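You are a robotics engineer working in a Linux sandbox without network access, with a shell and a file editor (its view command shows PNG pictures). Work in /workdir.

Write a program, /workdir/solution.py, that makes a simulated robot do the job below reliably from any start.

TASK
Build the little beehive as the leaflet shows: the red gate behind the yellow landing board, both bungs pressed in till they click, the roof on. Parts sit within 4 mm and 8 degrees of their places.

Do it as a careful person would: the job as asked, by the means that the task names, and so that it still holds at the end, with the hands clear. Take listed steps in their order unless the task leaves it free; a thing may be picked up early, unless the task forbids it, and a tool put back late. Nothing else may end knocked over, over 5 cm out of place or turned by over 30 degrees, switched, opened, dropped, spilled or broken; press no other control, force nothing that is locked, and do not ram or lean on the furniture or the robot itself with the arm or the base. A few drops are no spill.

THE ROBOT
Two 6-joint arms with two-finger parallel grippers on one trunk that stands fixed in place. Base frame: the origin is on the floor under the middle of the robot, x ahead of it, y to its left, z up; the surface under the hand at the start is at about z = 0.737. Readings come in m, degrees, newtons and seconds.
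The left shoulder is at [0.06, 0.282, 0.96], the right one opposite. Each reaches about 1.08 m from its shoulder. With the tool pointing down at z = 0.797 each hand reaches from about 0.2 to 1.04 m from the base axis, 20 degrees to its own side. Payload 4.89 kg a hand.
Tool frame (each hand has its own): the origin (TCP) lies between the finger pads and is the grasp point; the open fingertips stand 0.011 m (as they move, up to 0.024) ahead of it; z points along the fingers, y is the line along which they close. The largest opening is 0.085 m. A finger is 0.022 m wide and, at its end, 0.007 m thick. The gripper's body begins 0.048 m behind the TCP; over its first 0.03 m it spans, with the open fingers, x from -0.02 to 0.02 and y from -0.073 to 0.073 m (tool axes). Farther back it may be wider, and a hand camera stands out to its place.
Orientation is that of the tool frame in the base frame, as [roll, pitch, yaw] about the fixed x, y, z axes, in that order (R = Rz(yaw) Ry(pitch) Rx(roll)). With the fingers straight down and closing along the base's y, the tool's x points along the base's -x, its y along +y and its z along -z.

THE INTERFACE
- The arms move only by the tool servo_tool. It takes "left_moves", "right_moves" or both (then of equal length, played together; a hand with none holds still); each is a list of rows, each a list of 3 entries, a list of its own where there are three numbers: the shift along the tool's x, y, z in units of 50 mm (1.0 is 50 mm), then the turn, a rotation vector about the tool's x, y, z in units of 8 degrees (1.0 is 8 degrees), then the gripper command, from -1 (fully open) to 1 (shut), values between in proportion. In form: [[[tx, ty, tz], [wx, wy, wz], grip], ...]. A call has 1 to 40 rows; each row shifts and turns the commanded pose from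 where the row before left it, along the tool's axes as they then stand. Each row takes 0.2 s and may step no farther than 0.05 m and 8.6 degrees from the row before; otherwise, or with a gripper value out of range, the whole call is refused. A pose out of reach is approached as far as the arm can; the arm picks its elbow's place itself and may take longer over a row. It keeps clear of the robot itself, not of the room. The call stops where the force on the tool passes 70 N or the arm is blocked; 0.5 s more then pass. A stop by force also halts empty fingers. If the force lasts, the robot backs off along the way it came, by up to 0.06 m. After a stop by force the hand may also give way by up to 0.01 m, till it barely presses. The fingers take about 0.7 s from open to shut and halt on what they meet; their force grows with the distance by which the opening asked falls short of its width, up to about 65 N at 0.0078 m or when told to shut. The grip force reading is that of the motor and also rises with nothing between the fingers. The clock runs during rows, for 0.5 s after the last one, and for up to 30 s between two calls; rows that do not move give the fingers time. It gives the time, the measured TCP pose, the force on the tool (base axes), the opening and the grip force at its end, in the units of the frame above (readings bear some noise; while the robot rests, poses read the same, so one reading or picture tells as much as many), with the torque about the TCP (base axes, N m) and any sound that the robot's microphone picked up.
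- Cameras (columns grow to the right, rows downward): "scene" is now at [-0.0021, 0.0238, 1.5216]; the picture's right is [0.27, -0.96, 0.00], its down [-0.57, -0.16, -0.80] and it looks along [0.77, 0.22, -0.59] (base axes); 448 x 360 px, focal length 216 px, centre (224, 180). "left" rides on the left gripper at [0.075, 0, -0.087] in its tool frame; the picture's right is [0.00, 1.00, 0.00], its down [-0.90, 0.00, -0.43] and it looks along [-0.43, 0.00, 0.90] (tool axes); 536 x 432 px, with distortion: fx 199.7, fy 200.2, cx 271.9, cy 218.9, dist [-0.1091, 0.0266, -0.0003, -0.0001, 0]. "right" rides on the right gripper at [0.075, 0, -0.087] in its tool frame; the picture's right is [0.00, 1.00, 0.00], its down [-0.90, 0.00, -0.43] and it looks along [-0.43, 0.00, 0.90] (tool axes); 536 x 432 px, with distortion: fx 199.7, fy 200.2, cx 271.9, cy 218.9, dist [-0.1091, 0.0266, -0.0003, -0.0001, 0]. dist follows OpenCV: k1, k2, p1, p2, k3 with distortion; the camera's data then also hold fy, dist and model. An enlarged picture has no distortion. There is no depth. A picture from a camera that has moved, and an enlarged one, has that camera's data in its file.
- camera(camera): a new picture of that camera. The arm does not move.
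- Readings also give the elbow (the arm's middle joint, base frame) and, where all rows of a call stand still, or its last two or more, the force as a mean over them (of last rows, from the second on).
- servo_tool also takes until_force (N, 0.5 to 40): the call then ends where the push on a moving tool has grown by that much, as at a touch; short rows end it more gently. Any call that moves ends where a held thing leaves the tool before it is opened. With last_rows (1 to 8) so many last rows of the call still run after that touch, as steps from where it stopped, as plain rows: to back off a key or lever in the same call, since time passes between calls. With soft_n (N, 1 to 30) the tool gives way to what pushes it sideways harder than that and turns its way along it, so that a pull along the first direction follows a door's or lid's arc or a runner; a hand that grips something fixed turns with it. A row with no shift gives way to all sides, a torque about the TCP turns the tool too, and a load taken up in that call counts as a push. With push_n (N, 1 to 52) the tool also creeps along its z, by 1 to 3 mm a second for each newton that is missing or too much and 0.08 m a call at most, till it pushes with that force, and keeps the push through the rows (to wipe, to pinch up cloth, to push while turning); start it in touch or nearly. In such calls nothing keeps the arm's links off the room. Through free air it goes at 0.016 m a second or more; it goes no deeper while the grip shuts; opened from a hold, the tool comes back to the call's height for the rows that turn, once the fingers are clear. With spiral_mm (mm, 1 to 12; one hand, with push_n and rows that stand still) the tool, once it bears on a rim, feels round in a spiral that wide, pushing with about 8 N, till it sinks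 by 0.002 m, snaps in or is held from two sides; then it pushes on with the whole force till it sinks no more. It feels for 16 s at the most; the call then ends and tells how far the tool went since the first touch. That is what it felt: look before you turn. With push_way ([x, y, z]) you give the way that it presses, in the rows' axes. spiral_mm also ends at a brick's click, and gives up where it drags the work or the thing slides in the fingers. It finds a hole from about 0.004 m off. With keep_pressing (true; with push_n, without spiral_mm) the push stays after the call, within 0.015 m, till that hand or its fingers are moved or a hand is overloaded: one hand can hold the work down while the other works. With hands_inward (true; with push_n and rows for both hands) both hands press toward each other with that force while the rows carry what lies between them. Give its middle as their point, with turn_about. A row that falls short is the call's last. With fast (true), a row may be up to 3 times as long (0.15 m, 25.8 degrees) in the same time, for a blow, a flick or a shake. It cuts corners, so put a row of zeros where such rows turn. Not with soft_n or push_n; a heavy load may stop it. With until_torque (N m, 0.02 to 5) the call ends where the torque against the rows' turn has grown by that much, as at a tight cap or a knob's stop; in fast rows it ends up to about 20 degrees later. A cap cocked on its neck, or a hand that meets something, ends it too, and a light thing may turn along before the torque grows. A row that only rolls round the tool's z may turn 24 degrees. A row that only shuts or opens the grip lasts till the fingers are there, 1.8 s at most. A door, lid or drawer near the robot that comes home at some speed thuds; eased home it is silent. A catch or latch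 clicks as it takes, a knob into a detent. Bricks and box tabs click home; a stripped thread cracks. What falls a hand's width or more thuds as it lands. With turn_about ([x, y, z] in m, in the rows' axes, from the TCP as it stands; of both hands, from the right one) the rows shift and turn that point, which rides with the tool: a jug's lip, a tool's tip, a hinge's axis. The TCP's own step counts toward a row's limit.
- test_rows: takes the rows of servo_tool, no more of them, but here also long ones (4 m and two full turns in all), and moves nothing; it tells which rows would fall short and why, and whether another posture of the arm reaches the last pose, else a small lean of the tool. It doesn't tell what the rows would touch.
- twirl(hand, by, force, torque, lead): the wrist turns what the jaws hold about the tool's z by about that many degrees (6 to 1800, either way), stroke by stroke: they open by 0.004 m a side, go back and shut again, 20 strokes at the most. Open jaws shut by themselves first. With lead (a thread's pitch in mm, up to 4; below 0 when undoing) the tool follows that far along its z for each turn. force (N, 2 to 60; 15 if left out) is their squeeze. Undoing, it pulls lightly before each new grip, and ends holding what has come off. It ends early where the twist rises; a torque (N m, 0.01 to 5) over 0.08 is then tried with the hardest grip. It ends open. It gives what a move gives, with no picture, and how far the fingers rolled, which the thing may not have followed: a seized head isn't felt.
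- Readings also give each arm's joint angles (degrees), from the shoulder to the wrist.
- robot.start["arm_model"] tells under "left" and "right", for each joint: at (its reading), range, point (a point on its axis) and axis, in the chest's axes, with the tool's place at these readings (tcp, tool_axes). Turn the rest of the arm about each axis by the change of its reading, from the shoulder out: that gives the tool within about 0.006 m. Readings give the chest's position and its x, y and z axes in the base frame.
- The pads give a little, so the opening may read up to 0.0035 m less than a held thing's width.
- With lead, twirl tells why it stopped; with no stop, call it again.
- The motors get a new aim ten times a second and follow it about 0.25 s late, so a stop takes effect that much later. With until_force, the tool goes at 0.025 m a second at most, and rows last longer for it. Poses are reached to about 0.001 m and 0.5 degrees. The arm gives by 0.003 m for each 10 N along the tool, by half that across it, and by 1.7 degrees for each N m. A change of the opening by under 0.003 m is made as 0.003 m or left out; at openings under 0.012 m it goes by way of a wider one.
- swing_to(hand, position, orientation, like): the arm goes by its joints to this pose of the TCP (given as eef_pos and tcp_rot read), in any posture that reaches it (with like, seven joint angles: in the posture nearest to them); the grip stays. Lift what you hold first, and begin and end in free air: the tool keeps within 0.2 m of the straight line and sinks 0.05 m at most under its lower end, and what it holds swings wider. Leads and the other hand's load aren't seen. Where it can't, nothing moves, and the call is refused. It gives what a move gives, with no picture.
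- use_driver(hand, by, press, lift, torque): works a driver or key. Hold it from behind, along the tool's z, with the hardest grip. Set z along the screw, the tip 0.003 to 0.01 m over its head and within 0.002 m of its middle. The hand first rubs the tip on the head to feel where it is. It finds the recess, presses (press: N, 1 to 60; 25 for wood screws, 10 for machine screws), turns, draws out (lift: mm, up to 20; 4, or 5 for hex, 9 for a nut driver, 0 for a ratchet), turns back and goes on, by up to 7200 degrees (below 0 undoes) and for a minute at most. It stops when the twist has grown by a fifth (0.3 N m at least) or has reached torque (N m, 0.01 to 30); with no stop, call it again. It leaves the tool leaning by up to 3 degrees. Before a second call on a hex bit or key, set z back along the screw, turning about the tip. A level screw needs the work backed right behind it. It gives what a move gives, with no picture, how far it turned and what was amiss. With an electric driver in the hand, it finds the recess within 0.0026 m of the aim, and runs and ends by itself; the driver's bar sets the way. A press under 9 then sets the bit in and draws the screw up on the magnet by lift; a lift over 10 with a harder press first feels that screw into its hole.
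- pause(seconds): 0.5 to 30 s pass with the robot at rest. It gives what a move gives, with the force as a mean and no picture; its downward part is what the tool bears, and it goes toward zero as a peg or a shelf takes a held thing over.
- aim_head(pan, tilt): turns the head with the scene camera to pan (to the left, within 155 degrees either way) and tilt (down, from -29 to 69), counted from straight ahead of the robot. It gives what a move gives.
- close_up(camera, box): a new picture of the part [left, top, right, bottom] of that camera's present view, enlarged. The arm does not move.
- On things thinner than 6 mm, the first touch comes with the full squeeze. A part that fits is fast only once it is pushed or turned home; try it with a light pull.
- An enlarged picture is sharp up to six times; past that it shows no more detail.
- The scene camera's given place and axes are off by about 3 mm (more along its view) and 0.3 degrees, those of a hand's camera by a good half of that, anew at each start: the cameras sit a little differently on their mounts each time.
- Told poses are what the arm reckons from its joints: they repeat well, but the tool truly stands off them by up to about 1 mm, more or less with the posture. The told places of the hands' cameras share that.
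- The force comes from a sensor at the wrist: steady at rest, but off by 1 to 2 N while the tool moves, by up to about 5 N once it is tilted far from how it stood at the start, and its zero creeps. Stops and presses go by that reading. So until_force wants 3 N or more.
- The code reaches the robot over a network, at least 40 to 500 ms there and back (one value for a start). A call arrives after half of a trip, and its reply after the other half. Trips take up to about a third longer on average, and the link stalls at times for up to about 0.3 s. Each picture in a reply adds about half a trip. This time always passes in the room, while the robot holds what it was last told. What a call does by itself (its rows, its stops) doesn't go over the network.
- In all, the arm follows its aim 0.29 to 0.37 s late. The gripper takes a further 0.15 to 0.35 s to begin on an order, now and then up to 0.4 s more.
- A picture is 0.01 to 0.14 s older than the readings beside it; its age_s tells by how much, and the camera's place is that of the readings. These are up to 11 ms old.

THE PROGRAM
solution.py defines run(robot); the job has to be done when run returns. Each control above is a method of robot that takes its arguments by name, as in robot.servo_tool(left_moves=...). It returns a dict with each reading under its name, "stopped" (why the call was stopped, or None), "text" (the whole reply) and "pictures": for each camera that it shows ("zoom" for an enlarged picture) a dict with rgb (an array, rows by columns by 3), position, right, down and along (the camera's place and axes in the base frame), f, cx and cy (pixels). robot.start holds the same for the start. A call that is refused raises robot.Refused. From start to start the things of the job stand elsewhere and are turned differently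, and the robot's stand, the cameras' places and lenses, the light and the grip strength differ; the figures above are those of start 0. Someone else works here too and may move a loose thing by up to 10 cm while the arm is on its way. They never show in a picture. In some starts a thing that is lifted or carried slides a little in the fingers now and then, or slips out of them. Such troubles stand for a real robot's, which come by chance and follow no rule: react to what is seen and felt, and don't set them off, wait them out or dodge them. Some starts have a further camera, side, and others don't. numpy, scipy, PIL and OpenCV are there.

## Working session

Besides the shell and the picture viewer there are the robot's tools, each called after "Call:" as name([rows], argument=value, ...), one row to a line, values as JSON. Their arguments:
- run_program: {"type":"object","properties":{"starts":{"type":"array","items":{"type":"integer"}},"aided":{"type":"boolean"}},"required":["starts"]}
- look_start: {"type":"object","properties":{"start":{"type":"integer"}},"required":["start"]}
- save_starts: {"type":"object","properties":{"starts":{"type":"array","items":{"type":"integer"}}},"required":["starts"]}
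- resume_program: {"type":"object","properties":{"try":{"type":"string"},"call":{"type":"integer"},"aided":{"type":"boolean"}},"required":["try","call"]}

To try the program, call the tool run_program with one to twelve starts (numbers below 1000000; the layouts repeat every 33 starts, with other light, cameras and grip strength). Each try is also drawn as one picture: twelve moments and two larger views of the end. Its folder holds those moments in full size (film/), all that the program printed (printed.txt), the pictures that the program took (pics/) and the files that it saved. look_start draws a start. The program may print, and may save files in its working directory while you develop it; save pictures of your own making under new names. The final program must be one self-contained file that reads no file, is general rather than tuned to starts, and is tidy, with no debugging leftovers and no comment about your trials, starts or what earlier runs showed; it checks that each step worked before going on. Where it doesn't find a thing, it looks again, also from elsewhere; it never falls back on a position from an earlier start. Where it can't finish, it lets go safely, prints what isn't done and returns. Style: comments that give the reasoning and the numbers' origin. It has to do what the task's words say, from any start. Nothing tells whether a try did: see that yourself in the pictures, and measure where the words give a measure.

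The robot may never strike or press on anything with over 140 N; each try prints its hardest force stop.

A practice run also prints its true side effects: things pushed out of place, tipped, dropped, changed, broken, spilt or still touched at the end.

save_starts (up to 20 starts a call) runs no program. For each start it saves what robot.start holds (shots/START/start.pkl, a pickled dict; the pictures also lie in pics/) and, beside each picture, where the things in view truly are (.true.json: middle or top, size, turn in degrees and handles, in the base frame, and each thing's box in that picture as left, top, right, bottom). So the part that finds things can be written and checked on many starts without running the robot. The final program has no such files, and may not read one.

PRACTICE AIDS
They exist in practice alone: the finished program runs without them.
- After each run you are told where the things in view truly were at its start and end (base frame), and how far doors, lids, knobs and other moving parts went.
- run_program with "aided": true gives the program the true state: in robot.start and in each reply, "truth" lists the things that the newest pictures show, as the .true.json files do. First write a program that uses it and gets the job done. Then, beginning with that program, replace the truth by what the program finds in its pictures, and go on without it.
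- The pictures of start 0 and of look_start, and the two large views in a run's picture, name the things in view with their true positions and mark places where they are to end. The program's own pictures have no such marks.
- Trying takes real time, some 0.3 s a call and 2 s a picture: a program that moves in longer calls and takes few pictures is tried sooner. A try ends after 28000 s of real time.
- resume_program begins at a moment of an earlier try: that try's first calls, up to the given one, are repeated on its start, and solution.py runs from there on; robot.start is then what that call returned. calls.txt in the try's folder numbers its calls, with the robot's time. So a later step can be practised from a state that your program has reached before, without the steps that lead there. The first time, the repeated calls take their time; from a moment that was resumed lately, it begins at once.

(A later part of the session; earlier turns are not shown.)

```bash
cd /workdir && cat src/40_reach.py src/50_grasps.py
```

```text
# ----------------------------------------------------------------------------
# Clearance between boxes and balls
# ----------------------------------------------------------------------------

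FAR = 0.06  # larger gaps are not told apart


def blocks_of(things):
    """The things' clearance boxes in the room, as (poses, half sizes)."""
    things = [t for t in things if t.pose is not None]
    return (np.concatenate([t.pose @ t.shape.block_poses for t in things]),
            np.concatenate([t.shape.block_halves for t in things]))


def point_gaps(points, blocks):
    """Distances from points (..., 3) to each box."""
    poses, halves = blocks
    axes = poses[:, :3, :3].transpose(1, 0, 2).reshape(3, -1)
    origins = np.einsum("mi,mij->mj", poses[:, :3, 3], poses[:, :3, :3])
    local = (points @ axes).reshape(*points.shape[:-1], len(poses), 3) - origins
    beyond = np.maximum(np.abs(local) - halves, 0)
    return np.sqrt(dots(beyond, beyond))


def shape_gaps(shape, poses, blocks, far=FAR):
    """For each pose of a shape, its least gap to the boxes (by separating axes; below 0 they overlap)."""
    own = poses[:, None] @ shape.block_poses
    radii = np.linalg.norm(shape.block_halves, axis=1)
    n, k, m = np.nonzero(point_gaps(own[..., :3, 3], blocks) - radii[:, None] < far)
    A, B, a, b = own[n, k], blocks[0][m], shape.block_halves[k], blocks[1][m]
    C = A[:, :3, :3].transpose(0, 2, 1) @ B[:, :3, :3]
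    t = np.einsum("nij,ni->nj", A[:, :3, :3], B[:, :3, 3] - A[:, :3, 3])
    size = np.abs(C)
    gaps = np.maximum((np.abs(t) - a - np.einsum("nij,nj->ni", size, b)).max(1, initial=-1),
                      (np.abs(np.einsum("ni,nij->nj", t, C)) - b - np.einsum("nij,ni->nj", size, a)).max(1, initial=-1))
    for i, j in itertools.product(range(3), range(3)):
        i1, i2, j1, j2 = (i + 1) % 3, (i + 2) % 3, (j + 1) % 3, (j + 2) % 3
        length = np.sqrt(np.maximum(1 - C[:, i, j] ** 2, 1e-6))
        gap = (np.abs(t[:, i2] * C[:, i1, j] - t[:, i1] * C[:, i2, j]) - a[:, i1] * size[:, i2, j]
               - a[:, i2] * size[:, i1, j] - b[:, j1] * size[:, i, j2] - b[:, j2] * size[:, i, j1]) / length
        gaps = np.where(length > 0.05, np.maximum(gaps, gap), gaps)
    least = np.full(len(poses), far)
    np.minimum.at(least, n, gaps)
    return least


# ----------------------------------------------------------------------------
# The arm's geometry
# ----------------------------------------------------------------------------

class Linkage:
    """Closed-form kinematics of one arm, for the posture that it starts in (elbow up).

    A stance is (heading, out, height, pitch, bend, roll): the heading of the
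    arm's plane, the first wrist joint's place in that plane, and the three
    wrist angles, in radians and metres. The way between two stances that are
    within the limits is within them too. Lengths are those of the arm model.
    """

    UPPER, FORE, WRIST, TOOL = 0.425, 0.392, 0.1, 0.242
    LONGEST = 0.803  # the elbow stays 21 degrees short of straight, where it still moves precisely

    def __init__(self, base):
        self.base = np.array(base)
        self.aside = -0.134 * np.sign(base[1])

    @staticmethod
    def _axes(heading_):
        zero = np.zeros_like(heading_)
        return (np.stack([np.cos(heading_), np.sin(heading_), zero], -1),
                np.stack([-np.sin(heading_), np.cos(heading_), zero], -1))

    def stances(self, poses):
        x, z = poses[..., :3, 0], poses[..., :3, 2]
        wrist = poses[..., :3, 3] - self.TOOL * z - self.base
        distance = np.maximum(np.hypot(wrist[..., 0], wrist[..., 1]), 0.135)
        heading_ = np.arctan2(wrist[..., 1], wrist[..., 0]) - np.arcsin(self.aside / distance)
        out, side = self._axes(heading_)
        link = unit(np.cross(z, side))
        joint = wrist - self.WRIST * link
        return np.stack([heading_, dots(joint, out), joint[..., 2], np.arctan2(link[..., 2], dots(link, out)),
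                         np.arcsin(np.clip(dots(z, side), -1, 1)),
                         np.arctan2(dots(np.cross(-link, x), z), dots(-link, x))], -1)

    def _frames(self, stances):
        heading_, reach, height, pitch, bend, roll = (stances[..., i, None] for i in range(6))
        out, side = self._axes(heading_[..., 0])
        link = np.cos(pitch) * out + np.sin(pitch) * UP
        z = np.cos(bend) * np.cross(side, link) + np.sin(bend) * side
        x = -np.cos(roll) * link - np.sin(roll) * np.cross(z, link)
        return out, side, self.base + reach * out + height * UP, link, x, z

    def poses(self, stances):
        _, side, joint, link, x, z = self._frames(stances)
        T = np.zeros(stances.shape[:-1] + (4, 4))
        T[..., :3, :] = np.stack([x, np.cross(z, x), z, joint + self.aside * side + self.WRIST * link + self.TOOL * z], -1)
        T[..., 3, 3] = 1
        return T

    def allows(self, stances, spare=0.0):
        """Whether stances keep off the joints' ends and the wrist's singularity, with `spare` metres of reach."""
        heading_, reach, height, pitch, bend, roll = np.moveaxis(stances, -1, 0)
        length = np.hypot(reach, height)
        return ((np.abs(heading_) < 1.7) & (reach > 0.1) & (length > 0.25) & (length < self.LONGEST - spare)
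                & (pitch > -1.4) & (pitch < 2.0) & (np.abs(bend) < 1.25) & (np.abs(roll) < np.radians(172) - 10 * spare))

    def reaches(self, poses, spare=0.0):
        return self.allows(self.stances(poses), spare)

    def links(self, poses):
        """The arm's links as (one end, other end, radius)."""
        stances = self.stances(poses)
        out, side, joint, link, _, z = self._frames(stances)
        reach, height = stances[..., 1, None], stances[..., 2, None]
        length = np.hypot(reach, height)
        cos = (self.UPPER ** 2 + length ** 2 - self.FORE ** 2) / (2 * self.UPPER * length)
        rise = np.arctan2(height, reach) + np.arccos(np.clip(cos, -1, 1))
        elbow = self.base + self.UPPER * (np.cos(rise) * out + np.sin(rise) * UP)
        aside = self.aside * side
        wrist = joint + aside + self.WRIST * link
        return [(self.base + aside, elbow + aside, 0.06), (elbow, joint, 0.05),
                (joint - 0.15 * aside, joint + aside, 0.044), (joint + aside - 0.025 * link, wrist, 0.044),
                (wrist - 0.025 * z, wrist + 0.09 * z, 0.044)]

    def balls(self, poses):
        """The links as strings of balls: (middles, radii)."""
        middles, radii = [], []
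        for (a, b, radius), count in zip(self.links(poses), (7, 9, 5, 4, 4)):
            middles += [a + (b - a) * t for t in np.linspace(0, 1, count)]
            radii += [1.1 * radius] * count
        return np.stack(middles, -2), np.array(radii)

    def link_gaps(self, poses, blocks):
        """For each tool pose, the least gap of forearm and wrist to the boxes, less 10 mm for their rough shapes."""
        middles, radii = self.balls(poses)
        return (point_gaps(middles[:, 7:], blocks) - radii[7:, None]).min((1, 2)) - 10 * MM

    def gaps(self, poses, opening, blocks):
        return np.minimum(self.link_gaps(poses, blocks), shape_gaps(hand_shape(round(opening / MM)), poses, blocks))


# ----------------------------------------------------------------------------
# How each kind of part can be held, and where it belongs
# ----------------------------------------------------------------------------

def pinch(closing, tip, lean, width, cost):
    """Two grasps (camera on either side) as (tool pose in the part's frame, width, cost).

    The fingers close along a level direction (`closing`, degrees from x). The
    middle of their tips is at `tip`: (along the closing direction, across it,
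    height) in millimetres. They come from above, leaning toward +across.
    """
    T = (turn("z", closing) @ place(*tip) @ turn("x", 180 - lean) @ shift(z=-tip_reach(width * MM)))
    return [(T @ turn("z", roll), width * MM, cost) for roll in (90, -90)]


def lean_cost(lean):
    return (abs(lean) / 45) ** 2 if abs(lean) < 60 else 1.8 + (abs(lean) - 60) / 60


def edge_grasps(closing, width, half, bottom, top, depths, spots, under=True):
    """Grasps over the edges of an upright board; depths maps a grasp's depth to its cost."""
    grasps = []
    for (depth, cost), across, lean in itertools.product(depths.items(), spots, range(-60, 61, 15)):
        # Of a leaning pad, 22 mm wide with rounded corners, one corner goes deepest.
        height = top - depth + 8 * abs(np.sin(np.radians(lean)))
        grasps += pinch(closing, (0, across, height), lean, width, cost + lean_cost(lean) + (across / half) ** 2)
    depth = max(depths)
    for side, part, slant in itertools.product(SIGNS, (0.2, 0.45, 0.7), (-30, 0, 30)):
        lean = side * 90 + slant
        grasps += pinch(closing, (0, side * (half - depth), top + part * (bottom - top)), lean, width, 1.5 + lean_cost(lean))
    for part, slant in itertools.product((-0.5, 0, 0.5) if under else (), (-30, 0, 30)):
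        grasps += pinch(closing, (0, part * half, bottom + depth), 180 + slant, width, 4.0)
    return grasps


def span_grasps(closing, width, tips, leans, cost, along=0):
    return [g for tip in tips for lean in leans
            for g in pinch(closing, (along, *tip), lean, width, cost + lean_cost(lean - np.mean(leans)))]


def edge_pinches(part, rng):
    """Random tool poses (in a part's frame) that come down to one of its edges, and the widths that they span."""
    shape, count = part.shape, 60000
    rows, sides = rng.integers(len(shape.points), size=count), rng.integers(2, size=count)
    faces = np.array([shape.normals_a, shape.normals_b])
    y = faces[sides, rows]  # one pad goes on one of the two faces at an edge
    inward = unit(np.cross(y, np.cross(y, faces[1 - sides, rows])))
    leans = np.radians(rng.choice([-60, -45, -30, -15, 0, 0, 0, 15, 30, 45, 60], (count, 1)))
    z = np.cos(leans) * inward + np.sin(leans) * shape.tangents[rows]
    kept = np.flatnonzero(-z @ part.pose[2, :3] > rng.uniform(-0.1, 1, count))[:12000]  # steep ones are likelier
    edges, inward, y, z = shape.points[rows[kept]], inward[kept], y[kept], z[kept]
    spans = np.arange(0, 72, 0.5) * MM  # the other pad goes on a face by which a line from there leaves the part
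    inside = np.array([shape.holds(edges + 2 * MM * inward - (span + 0.25 * MM) * y) for span in spans])
    widths = spans[1 + ((inside[:-1] & ~inside[1:]) * rng.random(inside[1:].shape)).argmax(0)]
    x = np.cross(y, z)
    tcp = edges + rng.uniform(-9, 9, (len(x), 1)) * MM * x - widths[:, None] / 2 * y - tip_reach(widths)[:, None] * z
    poses = np.tile(np.eye(4), (len(x), 1, 1))
    poses[:, :3] = np.stack([x, y, z, tcp], -1)
    return poses, widths


def makeshift_grasps(part, around, rng):
    """Grasps over whichever edges a fallen part has free of the boxes around it, as (pose, width, cost)."""
    shape, grasps = part.shape, []
    poses, widths = edge_pinches(part, rng)
    pad = np.array(list(itertools.product(range(-10, 11, 2), [0], range(-25, 0, 2)))) * MM  # a point for each 4 mm^2
    for width in np.unique(widths[widths > 2.5 * MM]):
        left, hand = poses[widths == width][:2000], hand_shape(round(width / MM) + 3)
        for depth in (22, 16, 12, 8, 6, 4, 1):  # each goes as deep as it can
            tools = left @ shift(z=depth * MM)
            free = shape_gaps(hand, tools, (shape.block_poses, shape.block_halves), 2 * MM) > MM
            free[free] = shape_gaps(hand, part.pose @ tools[free], around, 2 * MM) > 1.5 * MM
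            left = left[~free]
            for tool in tools[free]:
                pads = np.array([apply(tool, pad + (0, j * (width / 2 - 0.5 * MM), tip_reach(width))) for j in SIGNS])
                touching = shape.holds(pads).all(0)
                if touching.sum() > 6:
                    lever = np.linalg.norm(pads[:, touching].mean((0, 1)) - shape.middle)
                    lean = 1 + part.pose[2] @ tool[:, 2]
                    grasps.append((tool, width, 2 + 10 / np.sqrt(touching.sum()) + lever / 0.1 + 2 * lean))
    return sorted(grasps, key=lambda grasp: grasp[2] + rng.uniform(0, 2))[:400]


HOVER = 30 * MM  # a part is brought this far above its guides; the posts' pins take 12 mm of that


class Kind:
    """What parts of one kind have in common.

    travel: how far above its seat the part first meets its guides.
    narrows: heights above the seat where it enters further guides.
    turns: the turns about z under which it looks and fits the same.
    passable: whether two hands have room on it at once.
    tight: whether it is a push fit, which binds as soon as it enters.
    slide: how far above its seat it is guided well enough to be let go.
    before: how far in front of its seat it hovers, to keep off a wall behind it.
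    """

    def __init__(self, shape, grasps, travel, narrows=(), turns=(0, 180), passable=True, tight=False, slide=13, before=0):
        self.shape, self.turns, self.passable, self.tight = shape, turns, passable, tight
        self.travel, self.slide = travel * MM, slide * MM
        self.hover = shift(0, -before * MM, self.travel + HOVER)
        self.narrows = [self.travel] + [n * MM for n in narrows]
        poses, widths, costs = (np.array(column) for column in zip(*grasps))
        free = np.zeros(len(poses), bool)
        for width in np.unique(widths):  # only the pads may touch the part
            rows = widths == width
            free[rows] = shape_gaps(hand_shape(round(width / MM) + 2), poses[rows],
                                    (shape.block_poses, shape.block_halves), 2 * MM) > 0.5 * MM
        self.grasps, self.widths, self.costs = poses[free], widths[free], costs[free]

    def blindness(self, grasps):
        """0 to 1: a hand's camera that stands right over the part cannot see how its lower end meets the guides."""
        eyes = (grasps @ np.array([75 * MM, 0, -87 * MM, 1]))[:, :2]
        return ramp(np.maximum(self.shape.low[:2] - eyes, eyes - self.shape.high[:2]).max(1), 30 * MM, 10 * MM)


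def kinds_of_parts():
    wall = {26: 0.0, 20: 0.4}
    # In the hive the outermost frame and the feeder leave the fingers little
    # room, so there are shallow grasps too.
    bar = {19: 0.0, 12: 0.5, 9: 1.0}
    slants = range(-45, 46, 15)
    long_grasps = edge_grasps(90, 10, 105, 0, 115, wall, (-86, -71, -47, -22, 0, 22, 41, 71, 86))
    # Held by two of its teeth, a long wall lets the hand lean across it, which adds much reach.
    long_grasps += [g for lean in (15, 30, 60) for side in SIGNS for g in pinch(
        0, (6, -side * 15, 110.4) if lean == 60 else (6, 0, 103.5 + lean / 10), side * lean, 44.6, 1.3 + lean_cost(lean))]
    bar_spots = range(-48, 49, 12)
    # At each lean the pads cover as much of the gate's knob as they can without touching its plate.
    tips = {45: (-24.5, 85), 30: (-22.2, 80), 15: (-19.2, 75), 0: (-15, 71),
            -15: (-13.7, 72), -30: (-12.7, 73), -45: (-11, 74), -60: (-8.7, 75)}
    knob = [g for lean, tip in tips.items() for g in pinch(0, (0, *tip), lean, 12, lean_cost(lean + 15) / 2)]
    # A gate that lies is taken by its long edges, from whichever face is up; on edge, it is taken by its faces.
    heights = range(15, 76, 10)
    lying = [g for depth, cost in ((8, 2.0), (4, 2.5), (1, 3.2)) for side in SIGNS
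             for g in span_grasps(0, 44, [(-side * depth, z) for z in heights], [side * 90 + s for s in slants], cost)]
    lying += [(T, width, cost + 1) for T, width, cost in edge_grasps(90, 4, 22, 0, 90, {19: 0.0}, ())]
    feeder = edge_grasps(0, 34, 47, -98, 0, {19: 0.0, 12: 0.5, 9: 1.0}, range(-32, 33, 8))
    posts = [g for closing in range(0, 360, 90) for side in SIGNS for lean in slants for g in pinch(
        closing, (61, side * 114, 108) if closing % 180 else (114, side * 61, 108), lean, 28, lean_cost(lean))]

    def by_handle(height, width, leans, weight, closings=(90,)):
        return [g for closing in closings for lean in leans for g in pinch(
            closing, (0, 0, height + 11 * abs(np.sin(np.radians(lean)))), lean, width, weight * lean_cost(lean))]

    return {
        "hive floor": Kind(floor_shape(), posts, 0),
        "end wall": Kind(end_wall_shape(), edge_grasps(0, 10, 52, 0, 115, wall, range(-36, 37, 9)), POST_TOP - FLOOR_TOP),
        "plain long wall": Kind(long_wall_shape(False), long_grasps, POST_TOP - FLOOR_TOP, turns=(0,)),
        "numbered long wall": Kind(long_wall_shape(True), long_grasps, POST_TOP - FLOOR_TOP, turns=(0,)),
        "gate": Kind(gate_shape(), knob + lying, 60, turns=(0,), slide=22, before=12),
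        "frame": Kind(frame_shape(), edge_grasps(0, 16, 54.5, -98, 0, bar, bar_spots, under=False), 99, (13,)),
        "excluder": Kind(excluder_shape(), edge_grasps(0, 6, 54, -110, 0, bar, bar_spots, under=False), 111, (13,)),
        "feeder": Kind(feeder_shape(), feeder, 99, (33, 13)),
        "crown board": Kind(crown_shape(), by_handle(9.5, 14, slants, 1), PIN_TOP - POST_TOP, passable=False),
        "bung": Kind(bung_shape(), by_handle(9, 31.7, (-30, -15, 0, 15, 30), 3, range(0, 180, 15)), CROWN_TOP,
                     turns=tuple(range(0, 360, 30)), passable=False, tight=True),
        "roof": Kind(roof_shape(), by_handle(68.5, 16, slants, 2), 26, passable=False),
    }


HANGING = FLOOR_TOP + 113.6  # a 12 mm bar in a notch whose bottom is 101.6 mm up the wall
ROOF_SEAT = 123.5  # its skirt reaches down past the crown board

# The leaflet's steps: (part, its pose in the hive, the parts that guide it there)
STEPS = ([("end wall", place(i * 114, 0, FLOOR_TOP), ["hive floor"]) for i in SIGNS]
         + [("plain long wall", place(0, 61, FLOOR_TOP), ["hive floor"]),
            ("numbered long wall", place(0, -61, FLOOR_TOP), ["hive floor"]),
            ("gate", place(GATE_X, -68.5, FLOOR_TOP), ["numbered long wall"])]
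         + [(name, place(x, 0, HANGING), ["plain long wall", "numbered long wall"])
            for name, x in zip(["frame"] * 5 + ["excluder", "feeder"], [*FRAME_NOTCHES, EXCLUDER_NOTCH, FEEDER_NOTCH])]
         + [("crown board", place(z=POST_TOP), ["hive floor"])]
         + [("bung", place(i * BUNG_X, 0, POST_TOP), ["crown board"]) for i in SIGNS]
         + [("roof", place(z=ROOF_SEAT), ["hive floor"])])
```

```bash
cd /workdir && cat src/60_robot.py src/70_room.py
```

```text
# ----------------------------------------------------------------------------
# The robot: cameras and arms
# ----------------------------------------------------------------------------

class Setback(Exception):
    """A step did not work out; the job looks again and plans anew."""

    def __init__(self, why, lost=None):
        super().__init__(why)
        self.lost = lost  # a thing whose place is no longer known


def told_pose(picture):
    axes = np.c_[picture["right"], picture["down"], picture["along"]]
    return pose_of(Rotation.from_matrix(axes).as_matrix(), picture["position"])


class Camera:
    SHARPEST = 6  # enlargement past which no detail is gained

    def __init__(self, body, name, doubt, arm=None):
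        picture = body.robot.start["pictures"][name]
        self.body, self.name, self.doubt, self.arm = body, name, doubt, arm
        self.size = np.array(picture["rgb"].shape[1::-1])
        self.f, self.centre = picture["f"], np.array([picture["cx"], picture["cy"]])
        self.k1, self.k2 = picture.get("dist", (0, 0))[:2]
        self.mount = inverse(self.holder) @ told_pose(picture)

    @property
    def holder(self):
        return self.arm.pose if self.arm else np.eye(4)

    @property
    def pose(self):
        return self.holder @ self.mount

    def adopt(self, view, doubt):
        """Take over the corrected pose of a view that was taken from where the camera is now."""
        self.mount, self.doubt = inverse(self.holder) @ view.pose, doubt

    def pixels(self, points):
        local = apply(inverse(self.pose), points)
        flat = local[:, :2] / np.maximum(local[:, 2:], 0.02)
        r2 = np.minimum(dots(flat, flat), 4)[:, None]
        return np.clip(flat * (1 + self.k1 * r2 + self.k2 * r2 ** 2) * self.f + self.centre, 0, self.size)

    def look(self, points, tiles=1):
        """An enlarged view that holds the points, put together from tiles x tiles pictures."""
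        pixels = self.pixels(points)
        low, high = pixels.min(0), pixels.max(0)
        share = np.clip(1.1 * ((high - low) / self.size).max(), tiles / self.SHARPEST, 1)
        size = (share * self.size / tiles).astype(int)
        corner = np.clip((low + high - tiles * size) / 2, 0, self.size - tiles * size).astype(int)
        first, *rest = (self._enlarge(corner + size * tile, size) for tile in np.ndindex(tiles, tiles))
        height, width = first["rgb"].shape[:2]
        whole = cv2.copyMakeBorder(first["rgb"], 0, (tiles - 1) * height, 0, (tiles - 1) * width, cv2.BORDER_CONSTANT)
        for picture in rest:
            k = first["f"] / picture["f"]  # with a distorting lens the tiles come at different scales
            warp = np.array([[k, 0, first["cx"] - k * picture["cx"]], [0, k, first["cy"] - k * picture["cy"]]])
            cv2.warpAffine(picture["rgb"], warp, whole.shape[1::-1], whole, borderMode=cv2.BORDER_TRANSPARENT)
        view = View(dict(first, rgb=whole), self.pose, self.doubt.copy(), self.body.visible_parts(self.arm))
        view.arms, view.own = [(a.pose, a.opening) for a in self.body.arms], self.body.arms.index(self.arm) if self.arm else None  #D
        return view

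    def _enlarge(self, corner, size):
        edges = [int(v) for v in (*corner, *(corner + size))]
        return self.body.call("close_up", camera=self.name, box=edges)["pictures"]["zoom"]


@functools.lru_cache(maxsize=None)
def rod_shape(length, radius):
    return Shape([Solid(circle(0, 0, -radius, radius, 8), circle(0, 0, length + radius, radius, 8), "white")],
                 [block(both(radius), both(radius), (-radius, length + radius))], with_edges=False)


class Arm:
    def __init__(self, body, side):
        self.body, self.side = body, side
        start = body.robot.start
        self.linkage = Linkage(np.add(start["chest position"], start["arm_model"][side]["point"][0]))
        self.outward = np.sign(self.linkage.base[1])
        # Parked here, the arm hides nothing of the table from the head and leaves the other arm room.
        self.parking = shift(0.5, 0.55 * self.outward, 1.17) @ turn("y", 180)
        self.held = self.hold = self.width = None  # the part in the fingers, its pose in the tool frame, its width
        self.bias = np.zeros(6)  # the step from the told pose to where the pictures put the tool
        self.asked = WIDEST
        self.read(start)
        self.camera = Camera(body, side, spread(2, 2, 0.2, 0.2), self)

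    def read(self, reply):
        self.told = pose_of(Rotation.from_euler("xyz", reply[self.side + "_tcp_rot"], degrees=True).as_matrix(),
                            reply[self.side + "_eef_pos"])
        self.force = np.array(reply[self.side + "_force"])
        self.opening = float(np.clip(reply[self.side + "_grip_width"], 0, WIDEST))
        self.rebias(self.bias)

    def rebias(self, bias):
        self.bias = bias
        self.pose = nudge(bias, self.told[:3, 3]) @ self.told
        if self.held:
            self.held.pose = self.pose @ self.hold

    def locate(self, view):
        """Take the tool's pose, and with it the hold, from a fitted view of its camera."""
        pose = view.pose @ inverse(self.camera.mount)
        if self.held:
            self.hold = inverse(pose) @ self.held.pose
        self.rebias(step_between(self.told, pose, self.told[:3, 3]))

    def take(self, part, grasp):
        self.held, self.hold, self.width = part, inverse(grasp), self.opening
        part.carrier, part.pose, part.handled = self, self.pose @ self.hold, True

    def calibrate_camera(self, rng):
        """The camera sits up to 3 mm off its told place; the fingertips in its picture show by how much."""
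        tips = Thing("fingertips", fingertips_shape(self.opening), self.pose)
        view = self.camera.look(tips.corners)
        view.robot_parts = []
        align_view(view, [tips], [], 1.7, rng)
        refine([([tips], spread(0.05, 0.05, 0.01, 0.01))], [view], [], (0.6, 0.4, 0.3, 0.2))
        note('tips', self.side, agreement([tips], [view], []), (inverse(self.pose) @ view.pose)[:3, 3] * 1000); snap('tips', [view], [tips])  #D
        if agreement([tips], [view], [])[0] > 0.4:
            self.camera.adopt(view, spread(1, 1, 0.2, 0.2))

    def hand(self, pose=None):
        return Thing("hand", hand_shape(round(self.opening / MM)), self.pose if pose is None else pose)

    def limbs(self, pose=None):
        return [Thing("link", rod_shape(round(np.linalg.norm(b - a) / MM), round(radius / MM)),
                      pose_of(frame_along(b - a), a))
                for a, b, radius in self.linkage.links(self.pose if pose is None else pose)]

    def follow(self, poses, rest=0, **options):
        """Lead the tool through the poses, then let it rest for some rows. Returns why it stopped early, or None.

        Rows count from the measured pose, so that the arm's steady sag does not add up.
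        """
        told = np.array([nudge(-self.bias, T[:3, 3]) @ T for T in (self.pose, *poses)])
        grip = float(1 - 2 * self.asked / WIDEST)
        rows = [[(T[:3, 3] / 0.05).tolist(), (Rotation.from_matrix(T[:3, :3]).as_rotvec(degrees=True) / 8).tolist(), grip]
                for T in inverse(told[:-1]) @ told[1:]] + [[[0, 0, 0], [0, 0, 0], grip]] * rest
        for first in range(0, len(rows), 40):
            reply = self.body.call("servo_tool", **{self.side + "_moves": rows[first:first + 40]}, **options)
            self.body.hear(reply)
            moved(self, poses, len(rows), options, reply)  #D
            if self.held and self.opening < 0.5 * self.width:
                part, self.held = self.held, None
                part.fallen = True
                raise Setback(f"the {part.name} slipped out of the fingers", part)
            if reply["stopped"]:
                return reply["stopped"]
        return None

    def glide(self, target, stride=15 * MM, **options):
        return self.follow(line(self.pose, target, stride), rest=1, **options)

    def settle(self, target, point):
        """Go to a pose close by so that a point (tool frame) comes as near to its place as it can.

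        The arm moves in whole millimetres and half degrees. So it is turned
        first, and what the turn leaves at the point is made up by whole steps.
        """
        for _ in range(3):
            far, angle = apart(self.pose, target)
            if far > 2 * MM or angle > 0.35:
                self.glide(target, 4 * MM)
        for _ in range(2):
            miss = (apply(target, point) - apply(self.pose, point)) / MM
            if np.abs(miss[:2]).max() > 0.55:
                self.glide(shift(*np.rint(miss) * MM) @ self.pose)

    def set_fingers(self, opening):
        self.asked = float(np.clip(opening, 0, WIDEST))
        self.follow([], rest=3)


class Body:
    """The robot's arms and cameras."""

    def __init__(self, robot):
        self.robot, self.clicks = robot, 0
        self.arms = [Arm(self, "left"), Arm(self, "right")]
        self.head = Camera(self, "scene", spread(4, 4, 0.35, 0.35))

    def call(self, control, **arguments):
        try:
            return getattr(self.robot, control)(**arguments)
        except self.robot.Refused as why:
            raise Setback(f"{control} was refused: {why}") from why

    def hear(self, reply):
        for arm in self.arms:
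            arm.read(reply)
        self.clicks += any(word in reply["text"] for word in ("snap", "click"))

    def other(self, arm):
        return self.arms[arm is self.arms[0]]

    def visible_parts(self, seen_from):
        """The parts of the robot that may hide something from a hand's camera, or from the head's."""
        return [part for arm in self.arms for part in [arm.hand()] + ([] if arm is seen_from else arm.limbs())]


# ----------------------------------------------------------------------------
# What is known of the things on the table
# ----------------------------------------------------------------------------

STANDING = spread(3, 0.3, 0.03, 1.5)  # doubt about a thing that stands on the table
RACKED = spread(1, 0.3, 0.4, 0.4)  # about a part in its rack
LOOSE = spread(2, 2, 1.5, 1.5)  # about any other part
PLAY = spread(0.7, 0.2, 0.3, 0.3)  # about a wall in its grooves, or the crown board on its pins
SEEN = 0.5  # a thing counts as seen where this share of its outline is borne out
FOUND = 0.4  # and as found where that share, times the share of its faces with the right colour, is this large


class Part(Thing):
    def __init__(self, name, kind, pose, carrier=None):
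        super().__init__(name, kind.shape, pose)
        self.kind, self.carrier = kind, carrier
        self.store, self.stored = carrier, pose  # the rack that it comes in, and its pose there
        self.home, self.anchors = None, []  # its pose in the hive, and the parts there that guide it
        self.handled = False  # whether it has been in the fingers
        self.fallen = False  # whether it may lie anyhow

    @property
    def hangs(self):
        return len(self.anchors) > 1

    def trouble(self, what):
        """A setback with this part. One that has fallen may lie otherwise than it seemed, so it is searched for anew."""
        return Setback(f"the {self.name} {what}", self if self.fallen and not self.carrier else None)

    def seat(self):
        """Where it belongs: upright, under the mouth of its guides as they stand now."""
        mouth = shift(z=self.shape.low[2] + self.kind.travel)
        mean = np.mean([anchor.pose @ inverse(anchor.home) @ self.home @ mouth for anchor in self.anchors], axis=0)
        return shift(*mean[:3, 3]) @ turn("z", heading(mean)) @ inverse(mouth)

    def misfit(self):
        """How its top, which shows best, is off its seat: (metres sideways, metres up, degrees)."""
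        seat, top = self.seat(), (*self.shape.middle[:2], self.shape.high[2])
        off = apply(self.pose, top) - apply(seat, top)
        if self.name == "bung":  # it is round
            angle = np.degrees(np.arccos(min(self.pose[2, 2], 1)))
        elif self.hangs and self.pose[2, 2] > 0.9:  # below its bar, which is all that shows, it hangs plumb
            angle = np.degrees(np.arccos(min(abs(self.pose[:3, 1] @ seat[:3, 1]), 1)))
        else:
            angle = min(apart(seat @ turn("z", a), self.pose)[1] for a in self.kind.turns)
        return np.hypot(*off[:2]), off[2], angle

    def surroundings(self):
        """Points around the mouth of its guides."""
        low, high = self.shape.low - 25 * MM, self.shape.high + 25 * MM
        return apply(self.seat(), [(x, y, self.shape.low[2] + self.kind.travel)
                                   for x in (low[0], high[0]) for y in (low[1], high[1])])


class Room:
    def __init__(self, body):
        self.body, self.rng = body, np.random.default_rng(0)
        kinds = kinds_of_parts()
        self.wall_rack, self.frame_rack, self.stand, self.leaflet = fixtures = [
            Thing(name, shape, place()) for name, shape in (
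                ("wall rack", wall_rack_shape()), ("frame rack", frame_rack_shape()),
                ("gate's stand", stand_shape()), ("leaflet", leaflet_shape()))]
        self.floor = Part("hive floor", kinds["hive floor"], place())
        self.floor.home = place()
        kit = [("end wall", place(i * 68, 45, 8, 90), self.wall_rack) for i in SIGNS]
        kit += [("plain long wall", place(0, 0, 8), self.wall_rack), ("numbered long wall", place(0, -45, 8), self.wall_rack),
                ("gate", place(z=8), self.stand)]
        kit += [(name, place(x, 0, 126), self.frame_rack)
                for name, x in zip(["frame"] * 5 + ["excluder", "feeder"], RACK_NOTCHES)]
        kit += [(name, place(), None) for name in ("crown board", "bung", "bung", "roof")]
        self.parts = [Part(name, kinds[name], pose, carrier) for name, pose, carrier in kit]
        self.everything = [self.floor, *fixtures, *self.parts]
        self.unseen, self.last_poses = set(self.everything), {}
        self.leads = []  # (missing thing, point at which to look for it), the likeliest first
        self.trunk = Thing("trunk", Shape([box((-300, 150), both(200), (0, 1700), "dark")],
                                          [block((-300, 150), both(200), (0, 1700))], with_edges=False), place())
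        self.table = self.gate_spot = None

    def named(self, name):
        return [part for part in self.parts if part.name == name]

    def assign(self, name, home, guides):
        """The next part of this name, told where it belongs."""
        part = next(part for part in self.named(name) if part.home is None)
        part.home, part.anchors = home, [thing for thing in self.everything if thing.name in guides]
        return part

    def lose(self, thing):
        thing.carrier, self.last_poses[thing] = None, thing.pose
        self.leads.append((thing, thing.middle))
        self.unseen |= set(self.group(thing))

    def known(self, without=()):
        return [thing for thing in self.everything if thing not in self.unseen and thing not in without]

    def group(self, base, without=()):
        """A thing with all that stands in it."""
        return [base] + [part for part in self.parts if part.carrier is base and part not in without]

    def level(self, base):
        """Stand a thing square on the table, so that small errors in height and tilt do not add up."""
        put(self.group(base), shift(*base.pose[:2, 3], self.table.height) @ turn("z", heading(base.pose)))

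    def obstacles(self, without=()):
        return self.known(without) + [self.table.thing, self.trunk]

    def overview(self):
        """The head's view of all that the arms can reach, and a little more."""
        corners = [(x, y, z) for x in (0.4, 1.2) for y in (-0.5, 0.8) for z in (0.74, 0.8)]
        return self.body.head.look(np.array(corners), tiles=2)

    def bases(self):
        """The things that stand by themselves; the large first, since what they explain is left out after them."""
        things = [self.wall_rack, self.frame_rack, *self.named("roof"), self.floor, *self.named("crown board"),
                  self.leaflet, *self.named("gate"), self.stand, *self.parts]
        return [thing for thing in dict.fromkeys(things) if thing.carrier is None]

    def check(self, things, view):
        """Give up as lost those of the things on the table that a view does not show where they were."""
        for base in self.bases():
            if base in things:
                group, before = self.group(base), base.pose
                doubt = LOOSE if base in self.parts else STANDING
                refine([(group, doubt / 2)], [view], self.known(), (1.5, 0.8), fixed_views=True)
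                share, length = agreement(group, [view], self.known())
                if share < 0.55: note('still', base.name, round(share, 2), round(length, 2))  #D
                put(group, before)
                if share < SEEN and length > 0.5 * base.shape.radius:
                    self.lose(base)

    def find_missing(self, views, near=None):
        gate = self.named("gate")[0]
        for base in self.bases():
            if base in self.unseen:
                found = self._find(self.group(base), views, near)
                if base is self.stand is gate.carrier and not (found and colour_share([gate], views, self.known()) > 0.6):
                    gate.carrier = None  # it has been left beside its stand, or leaning on it
                    self.unseen |= {gate, self.stand}
                    self._find([gate], views, near)
                    self.gate_spot = gate.middle
                    self.leads.insert(0, (self.stand, gate.middle))
                    self._find([self.stand], views, near)
        snap('stock', views, self.known())  #D

    def _find(self, things, views, near):
        """Search for things that stand together. Returns whether they were found."""
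        first = things[0]
        if first is self.stand and near is None:
            near = self.gate_spot  # bare, the stand looks like any piece of wood
        fit, carrier, fallen = search(things, views, self.known(), self.table, self.rng, near=near), None, False
        if first in self.parts:
            fit, carrier = self._find_anyhow(things, views, near, fit)
            fallen = first.fallen or fit.pose[2, 2] < 0.98
        put(things, fit.pose)
        # A fallen thing has more ways to suit a picture by chance, and one view cannot tell how it leans.
        sure = fit.quality > FOUND + 0.1 and len(views) > 1 if fallen else fit.quality > FOUND
        note('find', first.name, sure, round(fit.quality, 2), 'fallen' * int(fallen), carrier and carrier.name, first.middle * 1000, first.pose[2, :3])  #D
        if sure:
            first.carrier, first.fallen = carrier, fallen and not carrier
            self.unseen -= set(things)
        elif len(views) == 1:
            self.leads.insert(0 if fit.quality > 0.7 else len(self.leads), (first, first.middle))
        return sure

    def _find_anyhow(self, things, views, near, fit):
        """Better the fit of a standing part, if it is rather in its rack or the hive, or lies. Returns (fit, carrier)."""
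        part, known, carrier = things[0], self.known(), None
        for base, pose in ((part.store, part.stored), (self.floor, part.home)):
            if base in known and pose is not None:
                seated = best_of(things, [base.pose @ pose], views, known, LOOSE / 2, self.rng)
                if seated.quality > FOUND and seated.weight > 0.8 * fit.weight:
                    fit, carrier = seated, base
        if fit.quality < 0.7 or len(views) > 1:
            put(things, self.last_poses.get(part, part.pose))
            lying = search(things, views, known, self.table, self.rng, fallen=True, near=near)
            if 0.8 * lying.weight > fit.weight:
                fit, carrier = lying, None
        return fit, carrier

    def measure_height(self, base, view):
        """Fit a thing, found by the head at a guessed height, to a hand's view. Returns whether it was seen."""
        things, start, results = self.group(base), base.pose, []
        ray = base.middle - self.body.head.pose[:3, 3]
        for rise in np.linspace(-15, 15, 5) * MM:
            put(things, shift(*ray / ray[2] * rise) @ start)
            align(things, [view], self.known(), spread(5, 3, 0.02, 0.7), self.rng)
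            refine([(things, spread(3, 3, 0.2, 1))], [view], self.known(), fixed_views=True)
            results.append((agreement(things, [view], self.known())[0], base.pose))
        share, pose = max(results, key=lambda result: result[0])
        note('height', base.name, [round(float(r[0]), 2) for r in results], pose[:3, 3] * 1000)  #D
        put(things, pose if share > SEEN else start)
        return share > SEEN

    def calibrate_head(self, bases, hand_views, head_views):
        """Find the table's height and the head camera's true pose from things that hands and head have both seen."""
        self.table.height = np.median([base.pose[2, 3] for base in bases])
        shifts = []
        for base, view in zip(bases, head_views):
            self.level(base)
            align_view(view, self.group(base), self.known(), 6, self.rng)
            shifts.append(view.eye - view.told[:3, 3])
        for view in head_views:
            view.pose, view.doubt = shift(*np.median(shifts, axis=0)) @ view.told, head_views[0].doubt
        refine([(self.group(base), STANDING) for base in bases], hand_views + head_views, self.known(),
               (3.0, 2.5, 2.0, 1.5, 1.0, 0.7, 0.5, 0.4))
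        note('head', np.array(shifts).ravel() * 1000, six(step_between(head_views[0].told, head_views[0].pose, head_views[0].eye)), self.table.height, [[round(float(agreement(self.group(b), [v], self.known())[0]), 2) for v in vs] for b, *vs in zip(bases, hand_views, head_views)])  #D
        self.body.head.adopt(head_views[0], spread(1, 1, 0.03, 0.03))

    def study(self, arms, part, base, points):
        """Fit a part, and the rack or hive at which it is, to new close-ups from these arms and the head.

        The arms learn from this where they truly stand. Raises Setback if either is not seen.
        """
        for arm in arms:
            arm.rebias(np.zeros(6))
        views = [arm.camera.look(points) for arm in arms] + [self.body.head.look(points)]
        known = self.known()
        if base:
            self.level(base)
        for t in known: t.before = t.pose  #D
        bodies = [(self.group(part), LOOSE if part.handled or not base else RACKED)]
        bodies += [(self.group(base, [part]), STANDING)] if base else []
        expected = part.pose
        self._lock_on(bodies, views, known)
        if part.carrier in arms and agreement([part], views, known)[0] < 0.72:
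            share, fitted, part.pose = agreement([part], views, known)[0], part.pose, expected
            part.pose = search_in_hand(part, part.carrier.pose, views, self.known([part]), self.rng).pose
            if agreement([part], views, known)[0] < share + 0.12:  # only a clear gain shows that it has slid
                part.pose = fitted
        guides = [anchor for anchor in part.anchors if base and anchor.carrier is base]
        priors = [things[0].pose for things, _ in bodies] + [base.pose @ guide.home for guide in guides]
        if guides:
            bodies[1:] = [(self.group(base, [part, *guides]), STANDING)] + [([guide], PLAY) for guide in guides]
        refine(bodies, views, known, (0.8, 0.5, 0.35, 0.3), priors)
        studied(self, arms, part, base, views, [agreement(things, views, known)[0] for things, _ in bodies[:2]], refine(bodies, views, known, (0.3,), priors))  #D
        for things, _ in bodies[1::-1]:
            if max(agreement(some, views, known)[0] for some in (things, things[:1])) < SEEN:
                if part.carrier in arms:
                    part.pose = expected
                raise Setback(f"the {things[0].name} is not where it was", None if things[0].carrier in arms else things[0])
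        mistaken = part.fallen and not base and self._try_twins(part, views)
        for arm, view in zip(arms, views):
            arm.locate(view)
        if mistaken:
            raise Setback(f"the {part.name} is the other way round")

    def _try_twins(self, part, views):
        """Turn a part over in the mind if that suits the views better. Returns whether it does."""
        pose, known = part.pose, self.known()
        others = twins(part.shape, pose)[:1 if 180 in part.kind.turns else 3]
        own, other = (best_of([part], poses, views, known, LOOSE / 3, self.rng) for poses in ([pose], others))
        part.pose = other.pose if other.weight > 1.05 * own.weight else pose
        return part.pose is not pose

    def _lock_on(self, bodies, views, known):
        """Bring bodies and views close enough together for a plain fit."""
        for things, doubt in bodies[::-1]:
            start, results = things[0].pose, []
            for width in (0, 1, 3):
                put(things, start)
                wide = doubt * max(width, 1)
                if width:
                    align(things, views, known, wide, self.rng)
                poses = [view.pose for view in views]
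                refine([(things, wide)], views, known, (2.0, 1.4, 1.0, 0.6), fixed_views=things is not bodies[-1][0])
                results.append((agreement(things, views, known)[0] - 0.01 * width, things[0].pose, [v.pose for v in views]))
                for view, pose in zip(views, poses):
                    view.pose = pose
                if results[-1][0] > (0.9, 0.75, 0, 0)[width]:
                    break
            note('lock', things[0].name, [round(float(r[0]), 2) for r in results])  #D
            _, pose, poses = max(results, key=lambda result: result[0])
            put(things, pose)
            for view, pose in zip(views, poses):
                view.pose = pose
```

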